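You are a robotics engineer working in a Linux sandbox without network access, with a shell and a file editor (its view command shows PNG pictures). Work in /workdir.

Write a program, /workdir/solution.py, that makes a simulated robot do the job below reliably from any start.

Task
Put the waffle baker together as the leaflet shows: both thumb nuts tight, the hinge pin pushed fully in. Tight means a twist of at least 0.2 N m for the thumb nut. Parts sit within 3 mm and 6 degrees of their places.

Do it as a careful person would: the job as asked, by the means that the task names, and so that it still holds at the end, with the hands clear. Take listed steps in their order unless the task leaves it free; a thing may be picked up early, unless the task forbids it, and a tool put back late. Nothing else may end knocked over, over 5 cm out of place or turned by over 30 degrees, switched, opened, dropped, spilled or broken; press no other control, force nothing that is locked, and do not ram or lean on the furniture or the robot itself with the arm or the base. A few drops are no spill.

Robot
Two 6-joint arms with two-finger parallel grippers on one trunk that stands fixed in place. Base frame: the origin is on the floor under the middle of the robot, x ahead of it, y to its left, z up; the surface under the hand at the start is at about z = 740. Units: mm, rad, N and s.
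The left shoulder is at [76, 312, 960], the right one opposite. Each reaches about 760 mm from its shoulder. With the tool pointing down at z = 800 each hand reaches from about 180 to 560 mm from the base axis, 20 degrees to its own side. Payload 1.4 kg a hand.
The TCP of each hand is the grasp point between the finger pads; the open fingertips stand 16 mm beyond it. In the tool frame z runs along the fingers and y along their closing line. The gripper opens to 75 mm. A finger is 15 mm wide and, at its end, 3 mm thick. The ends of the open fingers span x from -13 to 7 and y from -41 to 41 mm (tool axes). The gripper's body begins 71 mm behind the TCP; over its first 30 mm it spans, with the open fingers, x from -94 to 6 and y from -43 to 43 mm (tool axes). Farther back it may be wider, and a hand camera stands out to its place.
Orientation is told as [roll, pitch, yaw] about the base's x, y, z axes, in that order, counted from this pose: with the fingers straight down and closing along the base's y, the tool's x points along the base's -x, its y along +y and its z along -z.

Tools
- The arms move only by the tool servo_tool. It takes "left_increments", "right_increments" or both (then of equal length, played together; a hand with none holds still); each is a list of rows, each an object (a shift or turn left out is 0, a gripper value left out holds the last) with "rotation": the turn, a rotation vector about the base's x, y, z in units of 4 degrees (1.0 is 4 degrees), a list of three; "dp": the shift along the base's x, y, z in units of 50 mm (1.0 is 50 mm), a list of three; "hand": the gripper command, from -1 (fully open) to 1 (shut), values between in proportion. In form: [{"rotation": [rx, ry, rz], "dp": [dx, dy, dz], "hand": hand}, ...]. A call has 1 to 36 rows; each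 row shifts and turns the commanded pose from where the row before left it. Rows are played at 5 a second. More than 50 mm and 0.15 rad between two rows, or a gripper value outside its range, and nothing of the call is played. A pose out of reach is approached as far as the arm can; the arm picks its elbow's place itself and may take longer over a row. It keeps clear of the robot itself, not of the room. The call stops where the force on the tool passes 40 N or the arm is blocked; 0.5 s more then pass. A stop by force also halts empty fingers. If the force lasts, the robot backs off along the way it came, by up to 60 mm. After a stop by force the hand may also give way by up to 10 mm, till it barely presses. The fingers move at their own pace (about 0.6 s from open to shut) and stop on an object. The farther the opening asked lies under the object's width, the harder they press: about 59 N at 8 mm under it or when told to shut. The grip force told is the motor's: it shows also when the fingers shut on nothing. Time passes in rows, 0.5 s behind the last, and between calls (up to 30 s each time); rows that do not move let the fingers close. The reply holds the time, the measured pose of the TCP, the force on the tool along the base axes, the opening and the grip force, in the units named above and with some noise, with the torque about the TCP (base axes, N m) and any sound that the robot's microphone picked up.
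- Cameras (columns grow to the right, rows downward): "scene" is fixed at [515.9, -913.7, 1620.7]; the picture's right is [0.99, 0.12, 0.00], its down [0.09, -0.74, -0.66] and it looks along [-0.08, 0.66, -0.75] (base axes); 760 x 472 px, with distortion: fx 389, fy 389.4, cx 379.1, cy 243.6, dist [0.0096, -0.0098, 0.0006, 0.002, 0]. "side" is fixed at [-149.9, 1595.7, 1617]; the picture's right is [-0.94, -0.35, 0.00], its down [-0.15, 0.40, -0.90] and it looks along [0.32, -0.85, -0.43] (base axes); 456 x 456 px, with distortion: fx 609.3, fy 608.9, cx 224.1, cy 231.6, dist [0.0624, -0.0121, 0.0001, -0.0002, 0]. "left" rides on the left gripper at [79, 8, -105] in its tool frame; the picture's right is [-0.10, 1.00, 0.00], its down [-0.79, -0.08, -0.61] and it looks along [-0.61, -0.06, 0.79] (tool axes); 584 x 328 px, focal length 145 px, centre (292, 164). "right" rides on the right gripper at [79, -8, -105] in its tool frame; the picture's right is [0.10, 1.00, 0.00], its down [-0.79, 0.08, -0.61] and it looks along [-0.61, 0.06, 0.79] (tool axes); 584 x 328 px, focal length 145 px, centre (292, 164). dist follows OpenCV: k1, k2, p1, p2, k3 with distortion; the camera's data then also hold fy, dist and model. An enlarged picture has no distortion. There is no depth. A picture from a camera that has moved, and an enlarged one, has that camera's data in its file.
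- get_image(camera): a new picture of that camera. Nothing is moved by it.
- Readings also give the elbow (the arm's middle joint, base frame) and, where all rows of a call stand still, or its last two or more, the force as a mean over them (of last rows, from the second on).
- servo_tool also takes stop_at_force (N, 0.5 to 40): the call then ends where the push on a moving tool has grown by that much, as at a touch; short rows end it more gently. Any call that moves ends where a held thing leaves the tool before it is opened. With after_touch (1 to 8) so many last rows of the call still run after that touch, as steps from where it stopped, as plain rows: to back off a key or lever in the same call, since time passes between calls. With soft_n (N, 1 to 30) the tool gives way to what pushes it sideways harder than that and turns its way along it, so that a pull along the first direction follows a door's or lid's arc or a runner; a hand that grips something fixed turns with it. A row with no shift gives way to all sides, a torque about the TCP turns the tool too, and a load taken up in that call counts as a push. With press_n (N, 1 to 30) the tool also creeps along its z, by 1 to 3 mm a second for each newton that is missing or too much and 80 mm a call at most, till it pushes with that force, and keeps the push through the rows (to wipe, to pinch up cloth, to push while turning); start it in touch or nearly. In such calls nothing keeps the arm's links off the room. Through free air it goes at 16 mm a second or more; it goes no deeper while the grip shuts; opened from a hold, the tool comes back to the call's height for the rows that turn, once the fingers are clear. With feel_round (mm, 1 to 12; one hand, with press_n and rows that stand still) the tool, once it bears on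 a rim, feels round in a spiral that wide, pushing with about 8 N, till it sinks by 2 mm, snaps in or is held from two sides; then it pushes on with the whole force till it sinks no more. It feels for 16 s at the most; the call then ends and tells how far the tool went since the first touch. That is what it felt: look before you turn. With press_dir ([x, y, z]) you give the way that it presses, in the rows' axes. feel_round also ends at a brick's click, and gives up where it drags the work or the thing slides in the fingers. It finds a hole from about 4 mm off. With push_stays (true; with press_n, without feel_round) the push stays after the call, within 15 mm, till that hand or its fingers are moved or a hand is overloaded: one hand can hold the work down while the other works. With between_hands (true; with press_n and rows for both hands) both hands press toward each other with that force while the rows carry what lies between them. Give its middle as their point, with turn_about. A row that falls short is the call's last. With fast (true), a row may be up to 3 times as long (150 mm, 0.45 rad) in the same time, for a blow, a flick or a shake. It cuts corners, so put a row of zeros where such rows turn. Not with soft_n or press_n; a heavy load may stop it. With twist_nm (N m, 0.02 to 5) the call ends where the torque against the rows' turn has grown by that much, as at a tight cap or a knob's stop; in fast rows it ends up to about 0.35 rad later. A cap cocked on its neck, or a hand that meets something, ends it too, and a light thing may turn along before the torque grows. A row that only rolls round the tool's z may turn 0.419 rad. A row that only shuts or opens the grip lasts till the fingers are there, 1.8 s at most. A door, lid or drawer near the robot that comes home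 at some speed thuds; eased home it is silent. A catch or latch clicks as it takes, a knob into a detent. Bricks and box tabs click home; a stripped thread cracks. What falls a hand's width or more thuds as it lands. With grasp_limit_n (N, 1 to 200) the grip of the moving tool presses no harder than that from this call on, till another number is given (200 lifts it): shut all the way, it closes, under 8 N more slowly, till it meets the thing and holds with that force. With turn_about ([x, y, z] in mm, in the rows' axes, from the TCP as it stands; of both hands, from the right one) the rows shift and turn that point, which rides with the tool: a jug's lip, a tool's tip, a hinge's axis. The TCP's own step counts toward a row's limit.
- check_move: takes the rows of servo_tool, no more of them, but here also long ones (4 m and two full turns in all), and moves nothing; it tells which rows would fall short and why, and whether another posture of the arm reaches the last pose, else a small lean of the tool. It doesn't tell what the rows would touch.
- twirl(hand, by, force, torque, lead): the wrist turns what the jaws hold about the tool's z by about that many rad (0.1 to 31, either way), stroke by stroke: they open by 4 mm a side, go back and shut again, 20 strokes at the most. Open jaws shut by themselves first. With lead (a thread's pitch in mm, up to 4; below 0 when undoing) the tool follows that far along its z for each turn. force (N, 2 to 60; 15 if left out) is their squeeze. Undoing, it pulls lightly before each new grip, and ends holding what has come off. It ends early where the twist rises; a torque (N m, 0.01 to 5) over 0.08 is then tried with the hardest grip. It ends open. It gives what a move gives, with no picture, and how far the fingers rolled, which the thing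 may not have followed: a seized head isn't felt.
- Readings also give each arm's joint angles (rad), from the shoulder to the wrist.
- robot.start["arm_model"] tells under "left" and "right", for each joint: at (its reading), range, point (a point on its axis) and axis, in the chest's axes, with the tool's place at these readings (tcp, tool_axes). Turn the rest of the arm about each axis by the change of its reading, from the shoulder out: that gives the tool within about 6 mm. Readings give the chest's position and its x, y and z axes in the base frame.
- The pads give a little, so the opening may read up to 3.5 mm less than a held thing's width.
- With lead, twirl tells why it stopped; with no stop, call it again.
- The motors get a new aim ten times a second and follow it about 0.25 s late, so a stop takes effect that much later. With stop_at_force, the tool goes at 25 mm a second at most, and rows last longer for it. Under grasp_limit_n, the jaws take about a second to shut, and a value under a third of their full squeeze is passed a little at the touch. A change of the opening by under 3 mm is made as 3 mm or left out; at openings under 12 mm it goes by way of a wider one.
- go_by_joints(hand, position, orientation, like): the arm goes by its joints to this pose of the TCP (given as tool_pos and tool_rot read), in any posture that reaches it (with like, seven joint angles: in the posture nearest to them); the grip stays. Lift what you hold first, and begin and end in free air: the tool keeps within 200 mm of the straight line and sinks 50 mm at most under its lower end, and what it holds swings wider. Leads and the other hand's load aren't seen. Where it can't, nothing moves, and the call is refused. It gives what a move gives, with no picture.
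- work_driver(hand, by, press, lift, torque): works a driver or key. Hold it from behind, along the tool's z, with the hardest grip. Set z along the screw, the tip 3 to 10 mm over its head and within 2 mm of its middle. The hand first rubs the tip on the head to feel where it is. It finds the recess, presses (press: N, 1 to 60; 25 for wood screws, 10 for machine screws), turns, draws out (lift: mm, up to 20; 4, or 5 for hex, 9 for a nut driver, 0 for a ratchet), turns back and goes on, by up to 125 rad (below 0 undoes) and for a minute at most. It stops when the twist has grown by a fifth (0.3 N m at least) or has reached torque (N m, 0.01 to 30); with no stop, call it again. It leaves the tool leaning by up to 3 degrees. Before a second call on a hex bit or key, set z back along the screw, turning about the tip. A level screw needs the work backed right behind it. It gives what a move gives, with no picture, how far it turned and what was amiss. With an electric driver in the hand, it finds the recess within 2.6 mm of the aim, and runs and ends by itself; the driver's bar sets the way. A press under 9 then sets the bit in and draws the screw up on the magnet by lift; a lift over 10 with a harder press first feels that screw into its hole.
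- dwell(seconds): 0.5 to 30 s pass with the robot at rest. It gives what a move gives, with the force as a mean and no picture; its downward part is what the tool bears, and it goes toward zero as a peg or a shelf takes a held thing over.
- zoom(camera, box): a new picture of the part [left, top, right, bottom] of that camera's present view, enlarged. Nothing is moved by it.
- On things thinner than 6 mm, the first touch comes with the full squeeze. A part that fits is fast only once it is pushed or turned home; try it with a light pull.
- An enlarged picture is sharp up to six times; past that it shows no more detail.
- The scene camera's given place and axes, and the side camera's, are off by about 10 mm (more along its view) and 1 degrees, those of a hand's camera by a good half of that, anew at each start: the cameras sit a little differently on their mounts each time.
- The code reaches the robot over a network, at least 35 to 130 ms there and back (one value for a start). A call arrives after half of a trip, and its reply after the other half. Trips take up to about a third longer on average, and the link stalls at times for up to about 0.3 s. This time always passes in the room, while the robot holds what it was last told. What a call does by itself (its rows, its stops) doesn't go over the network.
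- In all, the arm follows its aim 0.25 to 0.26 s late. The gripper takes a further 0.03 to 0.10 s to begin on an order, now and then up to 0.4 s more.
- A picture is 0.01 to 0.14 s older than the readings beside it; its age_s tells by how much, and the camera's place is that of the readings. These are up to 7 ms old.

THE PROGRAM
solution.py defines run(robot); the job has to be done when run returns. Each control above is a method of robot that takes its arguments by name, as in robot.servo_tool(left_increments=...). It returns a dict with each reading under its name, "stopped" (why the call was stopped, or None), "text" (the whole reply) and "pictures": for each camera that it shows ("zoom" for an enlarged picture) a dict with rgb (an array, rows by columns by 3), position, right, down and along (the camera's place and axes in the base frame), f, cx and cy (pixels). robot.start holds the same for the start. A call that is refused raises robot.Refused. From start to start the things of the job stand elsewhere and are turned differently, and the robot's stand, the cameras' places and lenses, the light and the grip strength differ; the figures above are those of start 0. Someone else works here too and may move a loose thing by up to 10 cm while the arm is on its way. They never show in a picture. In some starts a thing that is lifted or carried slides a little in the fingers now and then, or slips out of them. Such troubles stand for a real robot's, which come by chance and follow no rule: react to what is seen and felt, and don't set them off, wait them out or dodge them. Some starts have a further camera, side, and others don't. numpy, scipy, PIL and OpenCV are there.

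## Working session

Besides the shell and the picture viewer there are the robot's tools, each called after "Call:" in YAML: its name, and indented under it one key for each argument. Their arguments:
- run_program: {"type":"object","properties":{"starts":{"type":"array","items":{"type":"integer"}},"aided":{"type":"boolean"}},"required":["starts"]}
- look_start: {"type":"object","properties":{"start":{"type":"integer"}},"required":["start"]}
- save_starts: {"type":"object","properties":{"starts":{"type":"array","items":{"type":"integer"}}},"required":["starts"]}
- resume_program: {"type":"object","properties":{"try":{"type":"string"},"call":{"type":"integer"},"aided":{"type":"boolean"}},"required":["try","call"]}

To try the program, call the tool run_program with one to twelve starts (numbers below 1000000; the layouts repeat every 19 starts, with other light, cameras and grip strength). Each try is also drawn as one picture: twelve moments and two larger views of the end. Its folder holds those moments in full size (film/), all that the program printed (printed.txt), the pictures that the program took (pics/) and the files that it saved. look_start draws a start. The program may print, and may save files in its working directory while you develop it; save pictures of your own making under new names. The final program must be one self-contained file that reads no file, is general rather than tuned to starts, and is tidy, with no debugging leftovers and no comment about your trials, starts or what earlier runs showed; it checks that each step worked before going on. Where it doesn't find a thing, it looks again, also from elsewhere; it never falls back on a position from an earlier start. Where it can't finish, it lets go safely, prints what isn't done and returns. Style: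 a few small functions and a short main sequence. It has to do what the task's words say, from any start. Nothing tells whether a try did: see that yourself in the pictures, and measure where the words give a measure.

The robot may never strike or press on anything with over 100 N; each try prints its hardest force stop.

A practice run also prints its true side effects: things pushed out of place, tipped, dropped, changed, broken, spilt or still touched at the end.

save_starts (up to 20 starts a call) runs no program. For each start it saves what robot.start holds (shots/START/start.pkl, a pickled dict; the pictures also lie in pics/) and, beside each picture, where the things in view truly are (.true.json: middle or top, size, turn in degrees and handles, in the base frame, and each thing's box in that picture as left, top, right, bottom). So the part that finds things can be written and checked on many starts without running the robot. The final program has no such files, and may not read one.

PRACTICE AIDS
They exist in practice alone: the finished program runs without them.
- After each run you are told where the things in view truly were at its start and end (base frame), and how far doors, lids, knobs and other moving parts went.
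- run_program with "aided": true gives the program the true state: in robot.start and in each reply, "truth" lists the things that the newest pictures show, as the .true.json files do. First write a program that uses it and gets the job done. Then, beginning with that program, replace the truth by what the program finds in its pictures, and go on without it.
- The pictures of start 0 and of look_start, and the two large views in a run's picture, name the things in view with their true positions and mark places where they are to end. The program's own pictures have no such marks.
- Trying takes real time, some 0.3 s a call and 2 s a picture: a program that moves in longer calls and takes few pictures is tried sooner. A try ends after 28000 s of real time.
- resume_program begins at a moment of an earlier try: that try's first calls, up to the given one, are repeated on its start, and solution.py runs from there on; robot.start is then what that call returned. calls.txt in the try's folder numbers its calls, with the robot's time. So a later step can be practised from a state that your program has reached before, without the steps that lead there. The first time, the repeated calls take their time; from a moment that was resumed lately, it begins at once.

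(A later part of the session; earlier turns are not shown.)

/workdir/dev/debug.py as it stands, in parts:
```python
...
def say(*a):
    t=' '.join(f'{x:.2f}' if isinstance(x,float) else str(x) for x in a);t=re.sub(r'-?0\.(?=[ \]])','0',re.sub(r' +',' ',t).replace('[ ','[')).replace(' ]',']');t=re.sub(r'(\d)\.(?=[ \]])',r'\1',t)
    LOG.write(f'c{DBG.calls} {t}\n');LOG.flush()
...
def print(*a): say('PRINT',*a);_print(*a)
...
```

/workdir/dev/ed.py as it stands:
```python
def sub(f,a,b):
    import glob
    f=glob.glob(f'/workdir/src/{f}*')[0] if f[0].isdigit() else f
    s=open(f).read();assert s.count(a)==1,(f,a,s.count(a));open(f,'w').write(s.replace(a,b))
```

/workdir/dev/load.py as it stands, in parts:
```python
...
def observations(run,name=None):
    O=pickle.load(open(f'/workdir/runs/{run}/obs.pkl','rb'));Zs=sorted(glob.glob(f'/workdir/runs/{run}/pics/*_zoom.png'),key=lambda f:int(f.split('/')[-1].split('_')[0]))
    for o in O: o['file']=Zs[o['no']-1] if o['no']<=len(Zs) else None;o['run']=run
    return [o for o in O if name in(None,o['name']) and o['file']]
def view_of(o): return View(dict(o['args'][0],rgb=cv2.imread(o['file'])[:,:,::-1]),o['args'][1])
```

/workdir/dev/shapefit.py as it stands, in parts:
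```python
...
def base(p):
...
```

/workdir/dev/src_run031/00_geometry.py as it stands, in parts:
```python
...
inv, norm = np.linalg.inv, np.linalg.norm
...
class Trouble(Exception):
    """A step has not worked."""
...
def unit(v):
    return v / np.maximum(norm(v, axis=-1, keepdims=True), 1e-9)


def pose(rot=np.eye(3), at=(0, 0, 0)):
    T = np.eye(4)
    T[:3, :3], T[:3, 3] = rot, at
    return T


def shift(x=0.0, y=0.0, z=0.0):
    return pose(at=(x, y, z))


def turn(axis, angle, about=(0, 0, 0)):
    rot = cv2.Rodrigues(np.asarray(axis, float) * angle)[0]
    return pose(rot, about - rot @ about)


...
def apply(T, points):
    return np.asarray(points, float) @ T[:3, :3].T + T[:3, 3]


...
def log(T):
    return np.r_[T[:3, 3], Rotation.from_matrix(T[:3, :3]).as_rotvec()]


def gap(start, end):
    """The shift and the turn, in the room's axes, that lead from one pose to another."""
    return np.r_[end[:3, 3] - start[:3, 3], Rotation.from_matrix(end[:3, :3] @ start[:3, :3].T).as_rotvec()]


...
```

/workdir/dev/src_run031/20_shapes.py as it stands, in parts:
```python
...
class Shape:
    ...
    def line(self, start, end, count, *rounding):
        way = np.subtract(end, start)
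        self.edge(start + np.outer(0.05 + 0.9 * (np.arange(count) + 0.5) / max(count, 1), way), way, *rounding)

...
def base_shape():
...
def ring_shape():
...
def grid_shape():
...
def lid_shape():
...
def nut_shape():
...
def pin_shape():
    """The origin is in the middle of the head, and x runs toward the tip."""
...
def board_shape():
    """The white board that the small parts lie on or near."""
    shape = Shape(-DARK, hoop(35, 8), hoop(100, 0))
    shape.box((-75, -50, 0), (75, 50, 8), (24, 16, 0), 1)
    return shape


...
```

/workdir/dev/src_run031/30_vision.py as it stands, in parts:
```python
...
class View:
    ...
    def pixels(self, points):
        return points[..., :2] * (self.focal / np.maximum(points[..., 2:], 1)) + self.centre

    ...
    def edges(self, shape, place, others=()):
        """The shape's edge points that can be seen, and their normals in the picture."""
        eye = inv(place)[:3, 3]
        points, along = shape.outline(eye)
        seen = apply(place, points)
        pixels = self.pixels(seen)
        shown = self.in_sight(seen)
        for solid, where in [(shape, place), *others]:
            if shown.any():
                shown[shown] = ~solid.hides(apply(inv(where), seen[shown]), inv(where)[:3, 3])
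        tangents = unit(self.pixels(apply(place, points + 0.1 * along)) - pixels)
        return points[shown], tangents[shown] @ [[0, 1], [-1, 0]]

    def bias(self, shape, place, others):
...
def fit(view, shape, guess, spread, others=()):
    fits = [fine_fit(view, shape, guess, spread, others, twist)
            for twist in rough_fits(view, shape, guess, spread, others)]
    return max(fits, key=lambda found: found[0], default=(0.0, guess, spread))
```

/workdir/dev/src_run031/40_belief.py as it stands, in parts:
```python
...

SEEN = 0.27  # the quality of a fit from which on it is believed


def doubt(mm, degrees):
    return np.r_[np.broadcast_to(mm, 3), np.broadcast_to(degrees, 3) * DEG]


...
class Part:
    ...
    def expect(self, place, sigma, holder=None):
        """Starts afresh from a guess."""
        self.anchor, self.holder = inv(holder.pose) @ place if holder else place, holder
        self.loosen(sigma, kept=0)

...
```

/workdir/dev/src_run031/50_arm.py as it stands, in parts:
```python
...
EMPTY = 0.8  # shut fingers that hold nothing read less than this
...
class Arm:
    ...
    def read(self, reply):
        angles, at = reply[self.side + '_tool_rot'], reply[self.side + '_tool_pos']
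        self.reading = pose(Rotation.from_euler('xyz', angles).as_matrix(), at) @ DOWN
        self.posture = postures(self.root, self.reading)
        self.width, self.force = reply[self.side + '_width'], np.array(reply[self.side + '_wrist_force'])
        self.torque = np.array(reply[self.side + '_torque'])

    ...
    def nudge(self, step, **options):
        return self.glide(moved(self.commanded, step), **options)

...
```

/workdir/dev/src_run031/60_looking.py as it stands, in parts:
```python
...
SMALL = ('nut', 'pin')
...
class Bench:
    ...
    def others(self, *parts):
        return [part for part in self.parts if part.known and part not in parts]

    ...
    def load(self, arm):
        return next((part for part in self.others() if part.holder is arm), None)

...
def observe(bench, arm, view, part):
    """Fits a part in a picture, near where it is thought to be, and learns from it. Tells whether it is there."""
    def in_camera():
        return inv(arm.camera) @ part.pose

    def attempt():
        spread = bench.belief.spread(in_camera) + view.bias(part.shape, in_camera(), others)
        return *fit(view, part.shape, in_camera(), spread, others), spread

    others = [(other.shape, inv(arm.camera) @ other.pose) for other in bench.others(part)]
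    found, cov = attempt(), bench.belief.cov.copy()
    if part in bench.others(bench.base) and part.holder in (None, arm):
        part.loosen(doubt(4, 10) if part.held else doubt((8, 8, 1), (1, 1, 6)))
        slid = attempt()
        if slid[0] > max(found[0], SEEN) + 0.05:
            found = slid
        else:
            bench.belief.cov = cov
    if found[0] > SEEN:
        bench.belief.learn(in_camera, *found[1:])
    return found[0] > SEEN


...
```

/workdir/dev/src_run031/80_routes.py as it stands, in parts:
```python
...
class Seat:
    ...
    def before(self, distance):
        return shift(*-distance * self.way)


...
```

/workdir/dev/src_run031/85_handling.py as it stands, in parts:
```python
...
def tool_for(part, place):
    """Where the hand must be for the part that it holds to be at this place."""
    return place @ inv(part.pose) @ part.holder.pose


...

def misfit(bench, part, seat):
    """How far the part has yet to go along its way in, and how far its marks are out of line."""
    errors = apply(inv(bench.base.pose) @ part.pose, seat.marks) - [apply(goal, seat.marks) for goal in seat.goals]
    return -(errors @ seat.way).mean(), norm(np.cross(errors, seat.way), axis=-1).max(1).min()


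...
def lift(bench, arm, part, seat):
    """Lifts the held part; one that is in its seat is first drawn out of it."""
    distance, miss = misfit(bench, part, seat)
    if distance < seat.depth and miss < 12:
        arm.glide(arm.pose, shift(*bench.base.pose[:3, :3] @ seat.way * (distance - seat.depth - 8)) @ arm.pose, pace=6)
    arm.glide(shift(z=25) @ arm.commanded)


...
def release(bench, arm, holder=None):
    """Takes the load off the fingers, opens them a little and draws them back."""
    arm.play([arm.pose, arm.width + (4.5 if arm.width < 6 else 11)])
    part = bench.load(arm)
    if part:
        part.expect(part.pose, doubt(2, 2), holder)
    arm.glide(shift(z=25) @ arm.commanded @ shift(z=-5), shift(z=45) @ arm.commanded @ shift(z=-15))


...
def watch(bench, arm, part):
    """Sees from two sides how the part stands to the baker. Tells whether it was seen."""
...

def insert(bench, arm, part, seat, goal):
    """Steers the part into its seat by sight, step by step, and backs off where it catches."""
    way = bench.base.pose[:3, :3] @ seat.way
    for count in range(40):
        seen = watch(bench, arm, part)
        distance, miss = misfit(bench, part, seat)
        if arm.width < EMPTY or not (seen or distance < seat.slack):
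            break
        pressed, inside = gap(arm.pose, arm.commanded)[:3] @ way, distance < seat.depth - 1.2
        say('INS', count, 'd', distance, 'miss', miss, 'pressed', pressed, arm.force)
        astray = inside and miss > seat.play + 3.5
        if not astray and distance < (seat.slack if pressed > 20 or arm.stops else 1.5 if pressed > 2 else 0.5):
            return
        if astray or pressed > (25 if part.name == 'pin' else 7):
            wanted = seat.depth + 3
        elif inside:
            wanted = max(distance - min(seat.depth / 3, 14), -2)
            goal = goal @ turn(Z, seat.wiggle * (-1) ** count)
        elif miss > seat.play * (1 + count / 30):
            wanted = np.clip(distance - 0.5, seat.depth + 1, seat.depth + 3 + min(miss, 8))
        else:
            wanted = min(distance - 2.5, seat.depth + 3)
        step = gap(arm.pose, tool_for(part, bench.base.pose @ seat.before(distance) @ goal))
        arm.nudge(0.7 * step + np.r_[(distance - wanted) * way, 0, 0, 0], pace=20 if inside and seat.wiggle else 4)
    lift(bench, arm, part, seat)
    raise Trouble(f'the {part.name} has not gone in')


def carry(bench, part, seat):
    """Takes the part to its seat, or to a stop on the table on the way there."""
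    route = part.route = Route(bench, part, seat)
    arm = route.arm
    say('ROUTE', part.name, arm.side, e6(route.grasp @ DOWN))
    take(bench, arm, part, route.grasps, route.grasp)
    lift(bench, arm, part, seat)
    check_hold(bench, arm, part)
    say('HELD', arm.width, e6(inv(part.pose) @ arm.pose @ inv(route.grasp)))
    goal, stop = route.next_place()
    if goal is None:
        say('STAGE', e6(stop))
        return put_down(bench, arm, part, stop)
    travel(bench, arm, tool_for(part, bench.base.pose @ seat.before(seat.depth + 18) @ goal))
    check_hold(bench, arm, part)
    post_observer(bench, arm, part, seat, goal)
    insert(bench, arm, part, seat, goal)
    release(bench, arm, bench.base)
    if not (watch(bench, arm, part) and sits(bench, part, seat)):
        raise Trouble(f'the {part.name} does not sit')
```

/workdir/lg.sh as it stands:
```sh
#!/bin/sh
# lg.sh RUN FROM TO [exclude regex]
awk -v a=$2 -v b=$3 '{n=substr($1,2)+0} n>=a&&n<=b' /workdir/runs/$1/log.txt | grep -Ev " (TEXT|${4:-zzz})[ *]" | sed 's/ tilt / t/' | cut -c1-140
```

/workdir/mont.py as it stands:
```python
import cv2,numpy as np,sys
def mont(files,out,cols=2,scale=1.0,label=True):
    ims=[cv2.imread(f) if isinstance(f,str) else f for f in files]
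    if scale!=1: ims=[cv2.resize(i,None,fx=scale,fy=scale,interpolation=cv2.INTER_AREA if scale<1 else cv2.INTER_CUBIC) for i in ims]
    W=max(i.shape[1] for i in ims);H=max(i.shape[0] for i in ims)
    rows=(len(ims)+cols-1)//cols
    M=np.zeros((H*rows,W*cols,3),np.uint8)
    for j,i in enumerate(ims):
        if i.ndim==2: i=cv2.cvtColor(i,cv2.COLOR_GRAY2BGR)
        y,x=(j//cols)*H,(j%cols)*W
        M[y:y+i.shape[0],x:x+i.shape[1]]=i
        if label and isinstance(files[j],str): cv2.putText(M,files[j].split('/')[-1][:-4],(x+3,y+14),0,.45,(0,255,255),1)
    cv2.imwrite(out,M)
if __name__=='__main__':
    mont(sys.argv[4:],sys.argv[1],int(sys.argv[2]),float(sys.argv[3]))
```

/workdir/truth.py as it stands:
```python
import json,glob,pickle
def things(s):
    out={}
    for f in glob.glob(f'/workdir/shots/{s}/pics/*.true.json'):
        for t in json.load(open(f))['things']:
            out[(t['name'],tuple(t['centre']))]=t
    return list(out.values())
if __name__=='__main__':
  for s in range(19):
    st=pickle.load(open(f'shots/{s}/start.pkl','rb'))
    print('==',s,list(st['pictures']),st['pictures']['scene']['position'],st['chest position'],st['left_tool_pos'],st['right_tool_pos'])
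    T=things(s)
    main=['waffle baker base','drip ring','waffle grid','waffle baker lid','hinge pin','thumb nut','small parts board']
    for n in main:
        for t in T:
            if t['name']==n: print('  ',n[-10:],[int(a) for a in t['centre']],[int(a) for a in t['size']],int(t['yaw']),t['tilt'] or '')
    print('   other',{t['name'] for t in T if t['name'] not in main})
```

View /workdir/v/a.jpg

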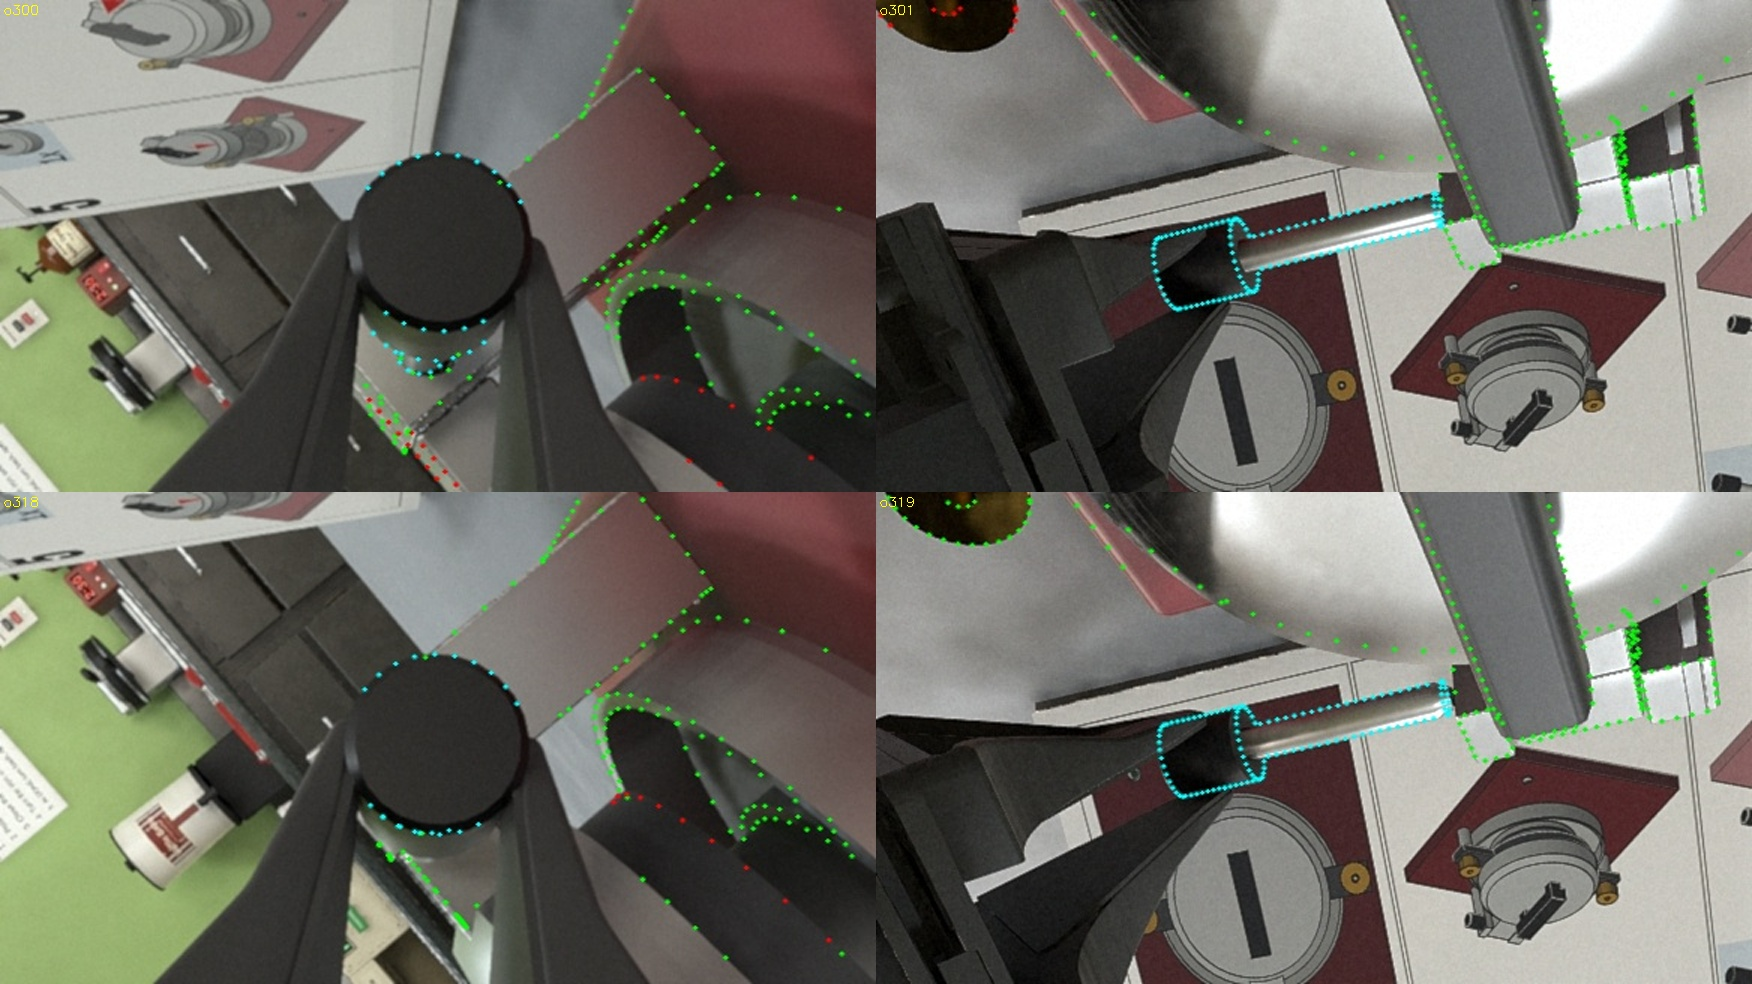

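```bash
cd /workdir && cat dev/wide.py; cat dev/plan.py; grep -h 'WIDE' runs/031_start*/log.txt | awk '{print $4}' | sort | uniq -c
```

```text
import glob,re,sys
for f in sorted(sum((glob.glob(f'runs/{r}*/log.txt') for r in sys.argv[1:]),[])):
    L=[l.split() for l in open(f)];s='';H=[];side=''
    for w in L:
        if len(w)>3 and w[1]=='ROUTE': side=w[3][0]
        if len(w)>4 and w[3].endswith('*') and side: H.append((w[3][0],'own' if w[2]==side else 'obs',w[4]=='WIDE',float([x for x in w if re.match(r'q-?\d',x)][0][1:])))
    for i,h in enumerate(H):
        if h[2] and h[1]=='obs' and len(s)<170: s+=f' {h[0]}[{H[i-1][3]:.2f}{"W"*H[i-1][2]} {h[3]:.2f} '+' '.join(f'{x[3]:.2f}{"W"*x[2]}' for x in H[i+1:i+3])+']'
    if s: print(f[5:16],s.replace('0.','.'))
# offline route planning on the true layouts
exec(open('/workdir/dev/load.py').read())
np.set_printoptions(precision=0)
def e6(T): return np.r_[T[:3,3],Rotation.from_matrix(T[:3,:3]).as_euler('xyz',degrees=True)].round().astype(int).tolist()
NAMES={'waffle baker base':'base','drip ring':'ring','waffle grid':'grid','waffle baker lid':'lid','hinge pin':'pin','thumb nut':'nut','small parts board':'board'}
MID=dict(base=(-16,0,44.5),ring=(0,0,10),grid=(0,0,9),lid=(16,0,30.5),pin=(28,0,0),nut=(0,0,9.5),board=(0,0,8))
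YAW=dict(base=90,grid=90,lid=90,pin=180)
def setup(l,dx=float(__import__("os").environ.get("DX",0))):
    class R: start=pickle.load(open(f'/workdir/shots/{l}/start.pkl','rb'))
    b=Bench(R)
    for t in things(l):
        n=NAMES.get(t['name'])
        if n:
            p=[p for p in b.parts if p.name==n and not p.known][0]
            p.expect(shift(dx)@shift(*t["centre"])@turn(Z,(t['yaw']+YAW.get(n,0))*DEG)@turn(Y,5*DEG*(n=='pin'))@shift(*-np.array(MID[n])),doubt(1,1))
    return b
def lean(T): return int(round(np.arccos(-T[2,2])/DEG*np.sign(T[2,0]*-1 or 1)))
if __name__=='__main__':
  for l in map(int,sys.argv[1:]) if sys.argv[1:] else range(19):
    b=setup(l);out=[];t0=time.time();nuts=sorted(b.nuts,key=lambda n:-n.pose[1,3])
    for p,seat in zip([b.ring,b.grid,*nuts,b.lid,b.pin],[RING_SEAT,GRID_SEAT,*NUT_SEATS,LID_SEAT,PIN_SEAT]):
        s=p.name+':'
        for k in range(4):
            try: r=Route(b,p,seat)
            except Trouble as e: s+='FAIL';p.expect(b.base.pose@seat.goals[0],doubt(1,1),b.base);break
            a=r.arm;a.posture=postures(a.root,p.pose@r.grasp);c=r.lying(a,r.grasp[None],r.grasps,p.pose[None])[0,0]
            goal,stop=r.next_place();s+=f"{a.side[0].upper()}{lean(r.grasp)}{'s' if r.grasps.thickness==7 else ''}({c:.1f})"
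            if goal is None: p.expect(stop,doubt(1,1));s+=f'>{e6(stop)[0]},{e6(stop)[1]}>'
            else:
                s+=f'({r.seating(a,r.grasp[None],r.grasps).min():.1f})';p.expect(b.base.pose@goal,doubt(1,1),b.base);break
        if p.name=='nut': a,T=widest_stroke(b,p,seat);s+=f'[{a.side[0]}{lean(T[0])} {7*len(T)-7}]'
        out.append(s)
    print(l,' '.join(out),f'{time.time()-t0:.0f}s',flush=True)
     16 board
      1 grid
      2 grid*
      3 lid
      6 lid*
      2 nut
      2 nut*
      3 pin
      8 pin*
      2 ring
      2 ring*
```

```bash
cd /workdir && for f in runs/031_start*/log.txt; do grep -E '(pin|nut)\*' $f | awk -v f=${f:5:11} '{s=$3; if($5=="WIDE"){print f, last[s]; print "      ->", $0} last[s]=$0}' | sed 's/at \[[^]]*\] //; s/ tilt.*//' ; done | cut -c1-130; (DX=20 timeout 560 python3 dev/plan.py | sed 's/ring.*lid/lid/')
```

```text
031_start30 c515 o222 l pin* q0.31 n45 inn [2.4 -1.5 1.5 0 -0.9 -1.5] err [-3.9 10.5 3.4]
      -> c517 o223 l pin* WIDE q0.40 n47 inn [-4.9 0.5 -3.7 -0.1 11 1.8] err [2.7 -1.2 -6.4]
031_start31 c412 o179 l pin* q0.36 n76 inn [-0.8 0.9 0.4 0 -0.3 -1.4] err [5.4 2 2]
      -> c414 o180 l pin* WIDE q0.43 n81 inn [-2.1 -1.7 -3.6 -0.1 9 -1.5] err [2 -3.7 -8.3]
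031_start33 c638 o300 r pin* q0.48 n30 inn [-1.4 0 0.3 0 0 -0.1] err [4.7 15 0.4]
      -> c641 o302 r pin* WIDE q0.65 n24 inn [0.4 0.3 -1.7 0 8.9 1.2] err [8 13.6 -4.4]
031_start33 c674 o324 r pin* q0.57 n21 inn [0.3 0.2 -0.1 0 0.2 0.4] err [8.9 15.6 -3]
      -> c677 o326 r pin* WIDE q0.60 n23 inn [0.3 0.5 0 -0.1 -0.3 2.2] err [7.8 14.7 -2.5]
031_start33 c686 o332 r pin* q0.60 n23 inn [1.4 0.3 -0.2 0 0.2 0.4] err [9.5 13.2 -2.6]
      -> c689 o334 r pin* WIDE q0.57 n23 inn [0.6 0.4 0 -0.2 -0.1 2.7] err [8 15.5 -3.8]
031_start33 c792 o391 r pin* q0.51 n27 inn [-0.8 0.1 0.1 0 0.1 0.1] err [5.1 13.1 0.6]
      -> c795 o393 r pin* WIDE q0.65 n21 inn [0.9 0.3 -1.6 0 8.1 1.3] err [7.9 13.1 -4.4]
031_start33 c933 o474 r pin* q0.53 n28 inn [-0.2 0 0.1 0 -0.3 -0.2] err [5.1 12.7 0.7]
      -> c936 o476 r pin* WIDE q0.53 n24 inn [7.8 0 -3.4 -0.1 6.1 -0.8] err [8.7 19 -3.3]
031_start39 c488 o205 l pin* q0.37 n85 inn [-0.9 0.9 -0.6 0 3.4 0.7] err [-8.5 7.4 -2.1]
      -> c490 o206 l pin* WIDE q0.37 n83 inn [1.5 -0.5 2.1 0 -6.1 -1.4] err [-9.4 0.3 1.6]
031_start40 c332 o150 l nut* q0.59 n47 inn [-0.2 0 0 -0.4 0.1 0] err [0.9 -1.1 0.3]
      -> c335 o152 l nut* WIDE q0.58 n51 inn [-0.3 -0.2 -2.6 -0.5 1.3 0] err [0.1 -0.6 1.3]
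031_start44 c139 o72 l nut* q0.67 n44 inn [0.1 0 -0.7 0.4 -0.4 0] err [-5.6 4.7 0]
      -> c141 o73 l nut* WIDE q0.61 n46 inn [0.4 -0.1 -3.7 -0.4 -1 0] err [-6 1.7 3]
0 lid:R35(0.1)(0.1) pin:L10(0.0)>320,30>R30(0.0)(0.6) 24s
1 lid:R15(0.1)>340,-70>L35(0.0)(0.1) pin:L14(0.1)>370,130>R45(0.0)(2.9) 24s
2 lid:R45(0.0)(0.4) pin:L10(0.3)>320,180>R35(0.0)(0.6) 29s
3 lid:R15(0.0)>340,-140>L35(0.0)(0.1) pin:L20s(0.0)>370,-20>R45(0.0)(0.8) 24s
4 lid:R40(0.1)(0.4) pin:L14(0.3)>320,130>R35(0.0)(0.6) 21s
5 lid:R20(0.0)(0.1) pin:L20(0.1)>370,30>R25(0.0)(0.4) 24s
6 lid:R15(0.0)>480,-350>R30(0.1)(0.1) pin:L14(0.2)>370,80>R30(0.0)(0.6) 24s
7 lid:R15(0.0)>340,-210>L35(0.1)(0.1) pin:L10s(0.0)>320,130>R35(0.0)(0.6) 22s
8 lid:R15(0.0)>340,-140>L30(0.0)(0.1) pin:L14(0.0)>320,130>R35(0.0)(0.6) 23s
9 lid:R20(0.0)(0.1) pin:L14(0.0)>370,30>R20(0.0)(0.3) 21s
10 lid:R25(0.0)(0.1) pin:L-10(0.4)>320,80>R25(0.0)(0.4) 22s
11 lid:R40(0.0)(0.1) pin:L0s(0.1)>320,80>R35(0.0)(0.6) 22s
12 lid:R45(0.0)(0.1) pin:L-31(4.9)>320,30>R35(0.0)(0.6) 22s
13 lid:R20(0.1)>340,-140>L30(0.0)(0.1) pin:L14(0.0)>370,30>R45(0.0)(2.7) 24s
14 lid:R50(0.0)(0.4) pin:L10s(0.0)>370,180>R40(0.0)(2.4) 22s
15 lid:R45(0.0)(0.5) pin:L20s(0.1)>370,130>R40(0.0)(1.3) 18s
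16 lid:R20(0.0)>410,-140>L35(0.0)(0.1) pin:L10s(0.1)>370,130>R45(0.0)(2.4) 22s
17 lid:R15(0.0)>410,-210>L40(0.1)(0.1) pin:L10(0.1)>370,80>R35(0.0)(0.6) 21s
18 lid:R35(0.0)(0.1) pin:L10s(0.1)>320,30>R5(0.0)(0.7) 22s
```

```bash
cd /workdir && cat dev/repro.py dev/load.py; ls runs/031_start33/pics | head -8; ls runs/031_start33/pics | wc -l; df -h /workdir | tail -1
```

```text
__name__='x'
exec(open('/workdir/dev/plan.py').read())
def state(run,call):
    l=int(run.split('start')[1])%19;b=setup(l);S=pickle.load(open(f'/workdir/runs/{run}/states.pkl','rb'));st=S[max(k for k in S if k<=call)]
    b.belief.mean[:]=st['mean'];b.belief.cov[:]=st['cov']
    for p,(a,h) in zip(b.parts,st['parts']): p.anchor=a;p.holder=h and getattr(b,h)
    for a,v in zip(b.arms,st['arms']): a.aim,a.mount=v;a.posture=postures(a.root,a.aim);a.reading=a.aim
    return b
import glob,sys,pickle,time
sys.path.insert(0,'/workdir');sys.path.insert(0,'/workdir/dev')
for _f in sorted(glob.glob('/workdir/src/*.py')): exec(compile(open(_f).read(),_f,'exec'))
from mont import mont
from truth import things
np.set_printoptions(precision=2,suppress=True,linewidth=170)
def camT(pic):
    U,_,Vt=np.linalg.svd(np.c_[pic['right'],pic['down'],pic['along']]);return pose(U@Vt,pic['position'])
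def draw(view,shape,place,others=(),img=None,col=(0,255,0)):
    P,n=view.edges(shape,place,others)
    im=np.ascontiguousarray(view.rgb[:,:,::-1]) if img is None else img
    for p in view.pixels(apply(place,P)): cv2.circle(im,tuple(np.round(p*16).astype(int)),14,col,-1,cv2.LINE_AA,4)
    return im
def shapefit(build,par,views,places,args=None,fixed=(),spreads=None,guesses=None,reaches=(5,4,3,3,2.5,2,2,2),lam=.3,per=1):
    """joint fit of shape parameters and poses; `per` consecutive views share a pose"""
    par=dict(par);keys=[k for k in par if k not in fixed];places=[places[i//per*per] for i in range(len(places))];K=len(keys)
    for R in reaches:
        H=np.eye(K)*lam;b=np.zeros(K);back=[];res=[]
        for i0 in range(0,len(views),per):
            T=places[i0];S=inv(spreads[i0]) if spreads else np.diag([.01]*3+[30]*3);t=log(inv(guesses[i0])@T) if guesses else np.zeros(6)
            A=S.copy();B=0;g=-S@t
            for i in range(i0,i0+per):
                v=views[i];a=(args[i],) if args else ()
                sh=build(par,*a);eye=inv(T)[:3,3];Pall=sh.outline(eye)[0];P,n=v.edges(sh,T)
                idx=[np.flatnonzero((Pall==p).all(1))[0] for p in P]
                d,ok=v.offsets(v.pixels(apply(T,P)),n,R);J=v.leverage(T,P,n)
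                Jp=np.array([((build({**par,k:par[k]+.01},*a).outline(eye)[0][idx]-P)*J[:,:3]).sum(1)/.01 for k in keys]).T
                w=ok/(1+(d/(R*.6))**2)**2;res+=list(d[ok])
                A+=J.T@(J*w[:,None]);B=B+J.T@(Jp*w[:,None]);g=g+J.T@(w*d);H+=Jp.T@(Jp*w[:,None]);b+=Jp.T@(w*d)
            A=inv(A);H-=B.T@A@B;b-=B.T@A@g;back+=[(A,B,g)]*per
        x=np.linalg.solve(H,b)
        for k,e in zip(keys,x): par[k]+=e
        places=[T@exp(A@(g-B@x)) for T,(A,B,g) in zip(places,back)]
    print({k:round(float(v),2) for k,v in par.items()},'res',np.median(np.abs(res)).round(2),'sd',np.sqrt(np.diag(inv(H))))
    return par,places
def observations(run,name=None):
    O=pickle.load(open(f'/workdir/runs/{run}/obs.pkl','rb'));Zs=sorted(glob.glob(f'/workdir/runs/{run}/pics/*_zoom.png'),key=lambda f:int(f.split('/')[-1].split('_')[0]))
    for o in O: o['file']=Zs[o['no']-1] if o['no']<=len(Zs) else None;o['run']=run
    return [o for o in O if name in(None,o['name']) and o['file']]
def view_of(o): return View(dict(o['args'][0],rgb=cv2.imread(o['file'])[:,:,::-1]),o['args'][1])
000_left.json
000_left.png
000_right.json
000_right.png
000_scene.json
000_scene.png
000_side.json
000_side.png
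1034
/dev/vda        252G  7.2G   74G   9% /
```

```bash
cd /workdir && cat > dev/w2.py <<'E'
exec(open('/workdir/dev/load.py').read())
SH=dict(base=base_shape(),board=board_shape(),ring=ring_shape(),grid=grid_shape(),lid=lid_shape(),pin=pin_shape(),nut=nut_shape())
for run in sorted(glob.glob('runs/031_*')+glob.glob('runs/030_*')):
    if not __import__('os').path.isdir(run): continue
    O=observations(run[5:]);last={};s=''
    L=[l.split() for l in open(run+'/log.txt') if 'WIDE' in l and '*' in l]
    W={(int(w[1][1:]),w[3][:-1]) for w in L}
    for o in O:
        k=(o['name'],o['side'])
        if (o['no'],o['name']) in W and k in last and norm(o['T'][:3,3])<230 and o['name'] in('pin','nut'):
            v=view_of(o);oth=[(SH[n],w) for n,w in o['oth']];sh=SH[o['name']]
            q,T,_=fit(v,sh,o['g'],last[k]['sp'],oth)
            s+=f" {o['name'][0]}{o['no']}[{last[k]['q']:.2f} {q:.2f}/{len(v.edges(sh,T,oth)[0])} W{o['q']:.2f}/{len(v.edges(sh,o['T'],oth)[0])}]"
        elif o['held']: last[k]=o
    if s: print(run[5:],s.replace('0.','.'))
E
python3 dev/w2.py
```

```text
030_start29  p296[.47 .12/45 W.43/65] p302[.46 .11/45 W.42/65] p308[.44 .13/46 W.45/68] p316[.44 .16/44 W.40/65] p322[.48 .11/46 W.44/69] p326[.44 .17/38 W.39/65]
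030_start30  n133[.59 .58/46 W.57/46] n165[.59 .59/54 W.57/54] p275[.37 .20/46 W.39/47]
030_start35  p194[.34 .31/45 W.36/49]
030_start36  p224[.38 .09/59 W.36/55]
030_start38  p221[.22 .39/60 W.47/60] p239[.40 .04/56 W.39/59] p247[.37 .02/39 W.40/52]
030_start44  n75[.65 .60/46 W.58/46] n113[.56 .58/51 W.54/51] p273[.42 .15/44 W.45/69] p279[.44 .06/46 W.35/68] p285[.46 .08/46 W.37/69] p289[.43 .11/41 W.40/60] p291[.43 .40/68 W.45/67] p293[.43 .20/46 W.43/69] p323[.44 .15/44 W.43/69] p329[.46 .04/47 W.39/69] p335[.44 .14/43 W.43/69] p343[.06 .15/58 W.40/69]
030_start47  p213[.52 .24/52 W.51/70]
031_start30  p223[.31 .34/45 W.40/47]
031_start31  p180[.36 .37/76 W.43/81]
031_start33  p302[.48 .58/24 W.65/24] p326[.57 .54/22 W.60/23] p334[.60 .52/22 W.57/23] p393[.51 .57/22 W.65/21] p476[.53 .46/28 W.53/24]
031_start39  p206[.37 .35/84 W.37/83]
031_start40  n152[.59 .00/0 W.00/0] n152[.59 .51/51 W.58/51]
031_start44  n73[.67 .60/46 W.61/46]
```

```bash
cd /workdir && cat > /tmp/e.py <<'E'
exec(open('/workdir/dev/ed.py').read())
sub('30','''        tangents = unit(self.pixels(apply(place, points + 0.1 * along)) - pixels)
        return points[shown], tangents[shown] @ [[0, 1], [-1, 0]]
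''','''        normals = unit(self.pixels(apply(place, points + 0.1 * along)) - pixels) @ [[0, 1], [-1, 0]]
        if shown.sum() < 45:  # among so few, an edge that falls on a nearer one must not count twice
            apart, behind = pixels[:, None] - pixels[shown], seen[:, 2:] - seen[shown, 2]
            shown &= ~((norm(apart, axis=2) < 10) & (abs((apart * normals[shown]).sum(2)) < 3) & (behind > 15)).any(1)
        return points[shown], normals[shown]
''')
E
python3 /tmp/e.py; cat > dev/w3.py <<'E'
exec(open('/workdir/dev/load.py').read())
SH=dict(base=base_shape(),board=board_shape(),ring=ring_shape(),grid=grid_shape(),lid=lid_shape(),pin=pin_shape(),nut=nut_shape())
O=[o for o in observations('031_start33','pin') if o['side']=='right']
wide=[o for o in O if o['no']==302][0]['sp']
for o in O:
    if o['no'] in (282,283,286,288,294,298,300,302,383,389,391,393,470,472,474,476,500,502,504,506):
        v=view_of(o);oth=[(SH[n],w) for n,w in o['oth']];sh=SH['pin'];s=f"{o['no']} was {o['q']:.2f}"
        for sp in (o['sp'],wide):
            q,T,_=fit(v,sh,o['g'],sp,oth);s+=f" | {q:.2f}/{len(v.edges(sh,T,oth)[0])} {(log(inv(o['g'])@T)*[1,1,1,57,57,57]).round(1)}"
        print(s)
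E
python3 dev/w3.py
```

```text
282 was 0.60 | 0.64/28 [ 0.4  1.4  0.4  0.  -0.8 -0.5] | 0.64/28 [ 0.4  1.4  0.4 -0.  -0.9 -0.6]
283 was 0.57 | 0.59/28 [-0.   0.  -0.   0.   0.1  0.1] | 0.59/28 [-0.1  0.   0.   0.   0.1  0.1]
286 was 0.58 | 0.60/28 [-0.   0.  -0.   0.   0.   0.1] | 0.60/28 [-0.   0.  -0.   0.   0.   0.2]
288 was 0.61 | 0.62/28 [-1.5  0.   0.3  0.  -0.1 -0.1] | 0.63/28 [-1.8  0.   0.4 -0.  -0.  -0.1]
294 was 0.55 | 0.58/28 [-1.2 -0.   0.2 -0.   0.  -0.1] | 0.59/28 [-1.4 -0.   0.3 -0.   0.  -0.1]
298 was 0.49 | 0.52/28 [-1.2  0.1  0.3  0.  -0.1  0.4] | 0.54/28 [-1.5  0.1  0.3  0.  -0.1  0.6]
300 was 0.48 | 0.50/29 [-1.5  0.   0.3 -0.   0.1 -0.1] | 0.52/24 [ 6.6  0.4 -3.2  0.   6.1  0.5]
302 was 0.65 | 0.59/24 [-1.6  0.1  0.3  0.   0.2  0.1] | 0.59/24 [-1.6  0.1  0.3  0.   0.2  0.1]
383 was 0.56 | 0.57/25 [-1.2  0.1  0.2  0.   0.   0.1] | 0.58/23 [ 6.7  0.5 -3.   0.   5.2  1.3]
389 was 0.51 | 0.54/26 [-0.9  0.   0.2  0.  -0.2  0.1] | 0.59/21 [ 7.   0.5 -3.   0.   5.3  1.7]
391 was 0.51 | 0.52/25 [-0.8  0.1  0.1  0.   0.1  0. ] | 0.53/22 [ 7.   0.3 -3.1  0.   5.5  0.7]
393 was 0.65 | 0.64/22 [ 7.1  0.3 -3.   0.   5.4  0.4] | 0.64/22 [ 7.1  0.3 -3.  -0.   5.4  0.4]
470 was 0.55 | 0.59/25 [ 0.  0.  0.  0. -0.  0.] | 0.59/25 [ 0.  0.  0.  0. -0.  0.]
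472 was 0.53 | 0.55/26 [-0.4  0.2  0.1  0.   0.   0.2] | 0.55/26 [-0.6  0.2  0.1  0.   0.   0.2]
474 was 0.53 | 0.53/25 [-0.1  0.  -0.   0.   0.2  0.1] | 0.55/25 [ 7.9  0.5 -3.2  0.   5.5  1.4]
476 was 0.53 | 0.55/24 [ 7.7  0.4 -3.3 -0.   5.7  1.4] | 0.55/24 [ 7.9  0.4 -3.3  0.   5.7  1.4]
500 was 0.61 | 0.62/20 [-0.   0.1  0.   0.  -0.3  0.1] | 0.65/20 [-0.1  0.3  0.1  0.  -0.5  1.5]
502 was 0.61 | 0.63/20 [-0.1  0.1  0.   0.  -0.1  0.1] | 0.63/21 [ 0.   0.3  0.1  0.  -0.5  1.5]
504 was 0.61 | 0.64/20 [-0.2  0.   0.  -0.  -0.2  0.2] | 0.64/20 [-0.3  0.2  0.1  0.  -0.4  1.6]
506 was 0.64 | 0.67/21 [ 2.4  0.2 -0.2  0.  -0.3  0.2] | 0.69/21 [ 2.5  0.4 -0.2  0.  -0.5  1.3]
```

```bash
cd /workdir && cp dev/src_run031/30_vision.py src/30_vision.py; for p in ring grid nut lid pin; do echo -n "$p d: "; grep -h "SITS $p" runs/03[01]_start*/log.txt | awk '{printf "%.1f/%.1f ", $4,$5}'; echo; done; ./lg.sh 031_start34 403 420 'nut|ring' | sed 's/inn \[[^]]*\] //' ; ./lg.sh 031_start40 452 467 'nut|ring|grid|base' | sed 's/inn \[[^]]*\] //'
```

```text
ring d: -0.0/0.9 0.2/0.4 -0.0/0.3 -0.0/1.3 0.0/0.9 0.1/0.7 0.0/0.8 0.2/0.2 0.1/0.6 0.2/0.5 0.1/1.2 0.0/1.0 0.2/0.6 -0.0/0.8 0.2/0.7 0.3/0.8 -0.1/1.3 0.1/0.8 0.1/0.4 0.1/0.9 0.1/0.5 0.3/0.9 
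grid d: 0.1/1.3 0.1/1.0 0.2/1.0 0.1/1.3 0.1/1.4 0.2/1.3 0.1/0.5 0.1/0.6 0.1/1.2 0.2/1.1 0.1/0.5 0.1/0.7 0.2/0.6 0.1/1.2 0.1/1.0 0.1/1.9 0.2/1.1 0.2/0.8 0.3/1.6 0.1/0.5 0.1/0.9 0.2/0.7 
nut d: 0.1/0.5 -0.2/0.2 0.1/0.3 0.4/0.5 0.2/0.4 0.2/0.2 0.1/0.3 -0.1/0.5 0.3/0.2 0.2/0.5 0.2/0.6 0.0/0.4 0.3/0.4 0.0/0.2 0.1/0.3 -0.1/0.3 0.2/0.4 0.1/0.4 -0.0/0.1 0.1/0.4 0.0/0.3 0.3/0.5 0.1/0.1 0.3/0.5 0.5/0.2 0.2/0.4 -0.0/0.3 0.1/0.3 0.2/0.3 -0.1/0.3 -0.1/0.4 0.1/0.4 0.1/0.2 0.3/0.2 -0.1/0.3 0.1/0.3 0.1/0.2 -0.1/0.3 0.1/0.2 0.2/0.5 0.3/0.2 -0.2/0.6 0.1/0.1 
lid d: 0.2/0.7 0.3/0.7 1.0/2.4 0.0/0.9 0.1/0.8 0.3/0.7 0.3/1.6 0.4/0.3 0.2/1.0 0.4/0.5 0.2/0.7 1.0/3.0 0.3/0.9 0.4/1.9 4.4/1.3 0.9/0.9 0.4/1.4 3.6/3.1 0.8/2.4 0.2/1.1 -0.0/1.3 0.7/1.7 
pin d: 1.4/0.9 0.1/1.2 2.2/0.7 0.2/0.8 1.3/2.9 1.4/1.8 1.2/2.5 -0.6/11.3 -0.9/12.9 1.1/3.2 0.5/5.4 1.1/2.7 1.0/3.1 -0.1/5.4 0.2/0.8 0.3/1.3 -0.3/2.1 0.1/1.1 0.3/1.1 0.8/1.2 0.2/0.8 1.6/0.9 0.6/1.3 1.3/0.7 0.5/1.2 0.2/1.1 1.1/0.8 1.1/0.8 1.0/0.7 
c403 o175 l grid q0.44 n36 at [-0.7 0.4 50.7 0.1 0.1 -0.3] err [11.6 0.8 0.9] t0
c403 o175 l base q0.47 n79 at [618.2 -24.7 740.2 -0.2 0 4.1] err [12.2 0.3 0.7] t0
c403 o175 l lid* q0.41 n165 at [1.1 0 63.6 0.2 0 -0.1] err [11.2 0.7 0.3] t0
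c403 INS 13 d 0.65 miss 1.11 pressed -7.02 [-4.9 -4 -2.9]
c405 o176 r grid q0.47 n44 at [-0.6 0.4 50.7 0.1 0.1 -0.2] err [11.5 0.8 0.9] t0
c405 o176 r base q0.24 n32 at [618.2 -24.7 740.2 -0.2 0 4.1] err [12.2 0.3 0.7] t0
c405 o176 r lid* q0.40 n93 at [1 -0.1 63.4 0.3 0.2 -0.2] err [11.3 0.6 1] t0
c406 o177 l grid q0.43 n33 at [-0.6 0.3 50.7 0.1 0.1 -0.2] err [11.5 0.8 0.9] t0
c406 o177 l base q0.48 n78 at [618.2 -24.8 740.2 -0.2 0 4.1] err [12.2 0.3 0.7] t0
c406 o177 l lid* q0.43 n159 at [1.3 0 63.4 0.3 0.1 -0.1] err [11.5 0.7 1.1] t0
c406 INS 14 d 0.36 miss 1.39 pressed -5.05 [-4.6 -1.6 0.2]
c409 o178 r grid q0.42 n32 at [-0.6 0.3 50.7 0.1 0.1 -0.2] err [11.6 0.8 0.9] t0
c409 o178 r base q0.41 n59 at [618.2 -24.7 740.2 -0.2 0 4.1] err [12.3 0.3 0.7] t0
c409 o178 r lid q0.45 n132 at [0.7 -0.9 66.2 -0.3 -2 -0.1] err [9.9 -0.1 4.4] t0
c410 o179 l grid q0.39 n30 at [-0.6 0.4 50.8 0.1 0.1 -0.2] err [11.6 0.8 0.9] t0
c410 o179 l base q0.49 n62 at [618.2 -24.8 740.2 -0.2 0 4.1] err [12.2 0.3 0.7] t0
c410 o179 l lid q0.17 n184 at [0.6 -1.2 66.3 -0.2 -2 -0.1] err [9.8 -0.4 4.5] t0
c410 SITS lid 4.40 1.31
c410 PRINT Mishap: the lid does not sit.
c414 o180 r base q0.61 n154 at [619.9 -26.8 740.2 -0.2 0 3.6] err [13.9 -1.7 0.7] t0
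c416 o181 r grid q0.41 n73 at [-0.6 0.3 50.8 0.1 0.1 -0.2] err [12.4 0 0.9] t0
c416 o181 r base q0.52 n123 at [620 -26 740.2 -0.2 0 3.9] err [14 -1 0.7] t0
c416 o181 r lid q0.48 n205 at [0.8 0 63.9 0.7 -0.2 0.4] err [12.4 -0.6 1.6] t0
c416 SITS lid 0.90 0.86
c416 DONE lid
c416 ROUTE pin left [23.5 0 12.9 0 -20 0]
c419 o182 l pin q0.34 n119 at [-67.2 358.6 11.8 0.1 6 41] err [9.1 0.5 0.7] t90
c452 o200 r lid* q0.35 n87 at [2.4 0.6 63.5 0 0 0] err [0.8 -2.4 1] t0
c453 o201 l lid* q0.44 n176 at [2.7 0.7 63.5 0.1 -0.1 0] err [1 -2.3 1] t0
c453 INS 14 d 0.50 miss 2.78 pressed 1.58 [0.8 2.8 5.8]
c456 o202 r lid q0.43 n145 at [3 0.5 65.4 0.4 -2.2 -0.5] err [0.2 -2.7 3.5] t0
c457 o203 l lid q0.23 n197 at [3.1 0.4 65.3 0.3 -2.2 -0.5] err [0.3 -2.9 3.4] t0
c457 SITS lid 3.60 3.10
c457 PRINT Mishap: the lid does not sit.
c463 o205 l lid q0.45 n205 at [2.3 0.4 63.6 -0.2 0.2 -0.5] err [-1.4 -1.1 1] t0
c463 SITS lid 0.78 2.43
c463 DONE lid
c463 ROUTE pin left [23.4 0 12.5 0 -10 0]
c465 o206 l pin q0.45 n109 at [-69.9 404.2 20.4 -0.3 1.7 97.3] err [3.2 0.7 3.8] t5
```

```bash
cd /workdir && cat > /tmp/e.py <<'E'
exec(open('/workdir/dev/ed.py').read())
sub('60','''    if part in bench.others(bench.base) and part.holder in (None, arm):
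''','''    if found[0] < SURE and part in bench.others(bench.base) and part.holder in (None, arm):
''')
sub('40','''SEEN = 0.27  # the quality of a fit from which on it is believed
''','''SEEN, SURE = 0.27, 0.43  # the qualities from which on a fit is believed, and no better one is looked for
''')
sub('85','''def misfit(bench, part, seat):
    """How far the part has yet to go along its way in, and how far its marks are out of line."""
    errors = apply(inv(bench.base.pose) @ part.pose, seat.marks) - [apply(goal, seat.marks) for goal in seat.goals]
''','''def misfit(bench, part, seat, aside=0):
    """How far the part has yet to go along its way in, and how far its marks are out of line."""
    errors = apply(inv(bench.base.pose) @ part.pose, seat.marks) - [apply(goal, seat.marks) + aside for goal in seat.goals]
''')
sub('85','''        part.expect(part.pose, doubt(2, 2), holder)
''','''        part.expect(part.pose, doubt(2, 2) if part.name in SMALL else doubt(1.2, 0.7), holder)
''')
s=open('/workdir/src/85_handling.py').read()
a,b=s.index('def insert('),s.index('def carry(')
s=s[:a]+'''def insert(bench, arm, part, seat, goal):
    """Steers the part into its seat by sight. It backs off where it catches, and after a while tries a little aside."""
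    way, aside = bench.base.pose[:3, :3] @ seat.way, np.zeros(3)
    sag = gap(arm.pose, arm.commanded)
    for count in range(60):
        seen = watch(bench, arm, part)
        distance, miss = misfit(bench, part, seat, aside)
        pressed, inside = max((gap(arm.pose, arm.commanded) - sag)[:3] @ way, 0), distance < seat.depth - 1.2
        if arm.width < EMPTY or not (seen or distance < seat.slack) or (count > 40 and not inside):
            break
        say('INS', count, 'd', distance, 'miss', miss, 'pressed', pressed, arm.force)
        astray = inside and miss > seat.play + 3.5
        if not astray and distance < (seat.slack if pressed > 20 or arm.stops else 0.5 + 0.25 * pressed):
            return
        if astray or pressed > (25 if part.name == 'pin' and inside else 8):
            wanted = seat.depth + 3 + pressed
        elif inside:
            wanted = max(distance - min(seat.depth / 3, 14), -2)
            goal = goal @ turn(Z, seat.wiggle * (-1) ** count)
        elif miss > seat.play * (1 + count / 30):
            wanted = np.clip(distance - 0.5, seat.depth + 1, seat.depth + 3 + min(miss, 8))
        else:
            wanted = min(distance - 2.5, seat.depth + 3)
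        if count in range(16, 40, 6) and not inside:
            aside = apply(turn(seat.way, 0.4 * count), seat.play * np.cross(X, seat.way))
        step = gap(arm.pose, tool_for(part, bench.base.pose @ shift(*aside) @ seat.before(distance) @ goal))
        arm.nudge(0.7 * step + np.r_[(distance - wanted) * way, 0, 0, 0], pace=20 if inside and seat.wiggle else 4)
    lift(bench, arm, part, seat)
    raise Trouble(f'the {part.name} has not gone in')


'''+s[b:]
open('/workdir/src/85_handling.py','w').write(s)
E
python3 /tmp/e.py; ./lg.sh 031_start39 84 112 'nut|ring|base' | sed 's/inn \[[^]]*\] //' ; ./lg.sh 031_start30 489 520 'nut|ring|grid|base|lid'
```

```text
c86 DONE drip ring
c86 ROUTE grid right [20.2 0 27 0 -10 180]
c89 o46 r grid q0.68 n436 at [-38.3 -446.6 1.5 -0.2 0.2 107.7] err [-1.3 0.5 0] t0
c91 o47 r grid q0.69 n403 at [-39.5 -446.6 1.4 -0.2 0.2 107.8] err [-2.1 0.6 0] t0
c95 DOWN [-0.7 0.4 -3.8 0 -0.1 0] [7.2 -1.7 4.4]
c96 GRIP 0.00 [-0.3 -0.5 -3.4 0.2 -0.3 -0.1] [4.1 -1 6.3]
c96 PRINT Mishap: the fingers have missed the grid.
c104 o49 r lid q0.48 n145 at [-61.5 -216.7 0.9 -0.9 0.8 175.2] err [-5.7 5.4 0.7] t0
c104 o49 r grid q0.64 n505 at [-47.5 -444.7 1.2 0 -0.1 -72.5] err [-7.4 2.8 0] t0
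c106 o50 r grid q0.61 n504 at [-49.8 -449.8 0.9 0 0.1 107.4] err [-9.3 -2.7 0] t0
c106 ROUTE grid right [0 20.2 27 0 -10 -90]
c108 o51 r grid WIDE q0.58 n392 at [-44.9 -443.4 0.5 -0.5 0.2 108] err [-5.4 3.9 -0.4] t0
c112 o52 r grid q0.60 n350 at [-44.9 -443.5 0.5 -0.6 0.2 108] err [-5.5 3.8 -0.4] t0
c490 DONE lid
c490 ROUTE pin left [25.5 0 13.5 0 10 180]
c493 o216 l pin q0.23 n123 inn [1.1 -1.6 5.9 -0.3 0.4 -1.2] at [-222.4 496.5 4.4 0.2 3.8 140.8] err [-2.9 7.3 -4.4] t5
c493 PRINT Mishap: the pin is not where it was.
c500 o218 l board q0.80 n75 inn [-3.7 -1.9 0 0 0.5 -0.4] at [-149.8 459.8 0.4 -1.9 0.4 -85.2] err [0.5 9.5 0.2] t0
c500 o218 l pin q0.39 n122 inn [0.6 -4.3 1.3 0 -0.9 0.7] at [-221.8 495.3 10.8 0 4.4 140.5] err [-3.3 6.1 1.6] t5
c502 o219 l board q0.77 n71 inn [-2.8 -1 0.5 0.2 0.2 0] at [-149.8 459.9 0.4 -1.9 0.4 -85.2] err [0.1 9.5 0.3] t0
c502 o219 l pin q0.32 n122 inn [0.5 -0.1 -0.1 0 -0.1 0.4] at [-221.7 495.3 11 0 4.2 140.7] err [-3.8 6 1.8] t5
c502 ROUTE pin left [28.6 0 12.5 0 -10 180]
c504 o220 l pin q0.36 n124 inn [2.4 -2 1.1 -0.4 0.1 -1.5] at [-222 495.5 10.5 0 4.6 140.2] err [-3.8 6.5 1.1] t5
c508 o221 l pin q0.36 n103 inn [0.9 -0.1 1.5 -0.1 0.1 -0.7] at [-222.1 495.4 10.9 0 4.7 140.1] err [-3.8 6.5 1.5] t5
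c512 DOWN [-0.4 0.8 -0.8 0 0 0.2] [-0.2 -0.3 1.5]
c513 GRIP 6.50 [-0.6 0.9 -0.4 -0.1 0.1 0.2] [-1.2 0.6 2.5]
c515 o222 l pin* q0.31 n45 inn [2.4 -1.5 1.5 0 -0.9 -1.5] at [-222.6 497.9 35.3 -0.1 3.8 138.6] err [-3.9 10.5 3.4] t5
c515 HELD 6.50 [-2.2 0.5 -0.1 -0.2 0.8 1.2]
c515 STAGE [320 30 749.6 0 5.3 90]
c517 o223 l pin* WIDE q0.40 n47 inn [-4.9 0.5 -3.7 -0.1 11 1.8] at [-204.5 -8.1 34.4 -0.6 16.3 89.2] err [2.7 -1.2 -6.4] t5
```

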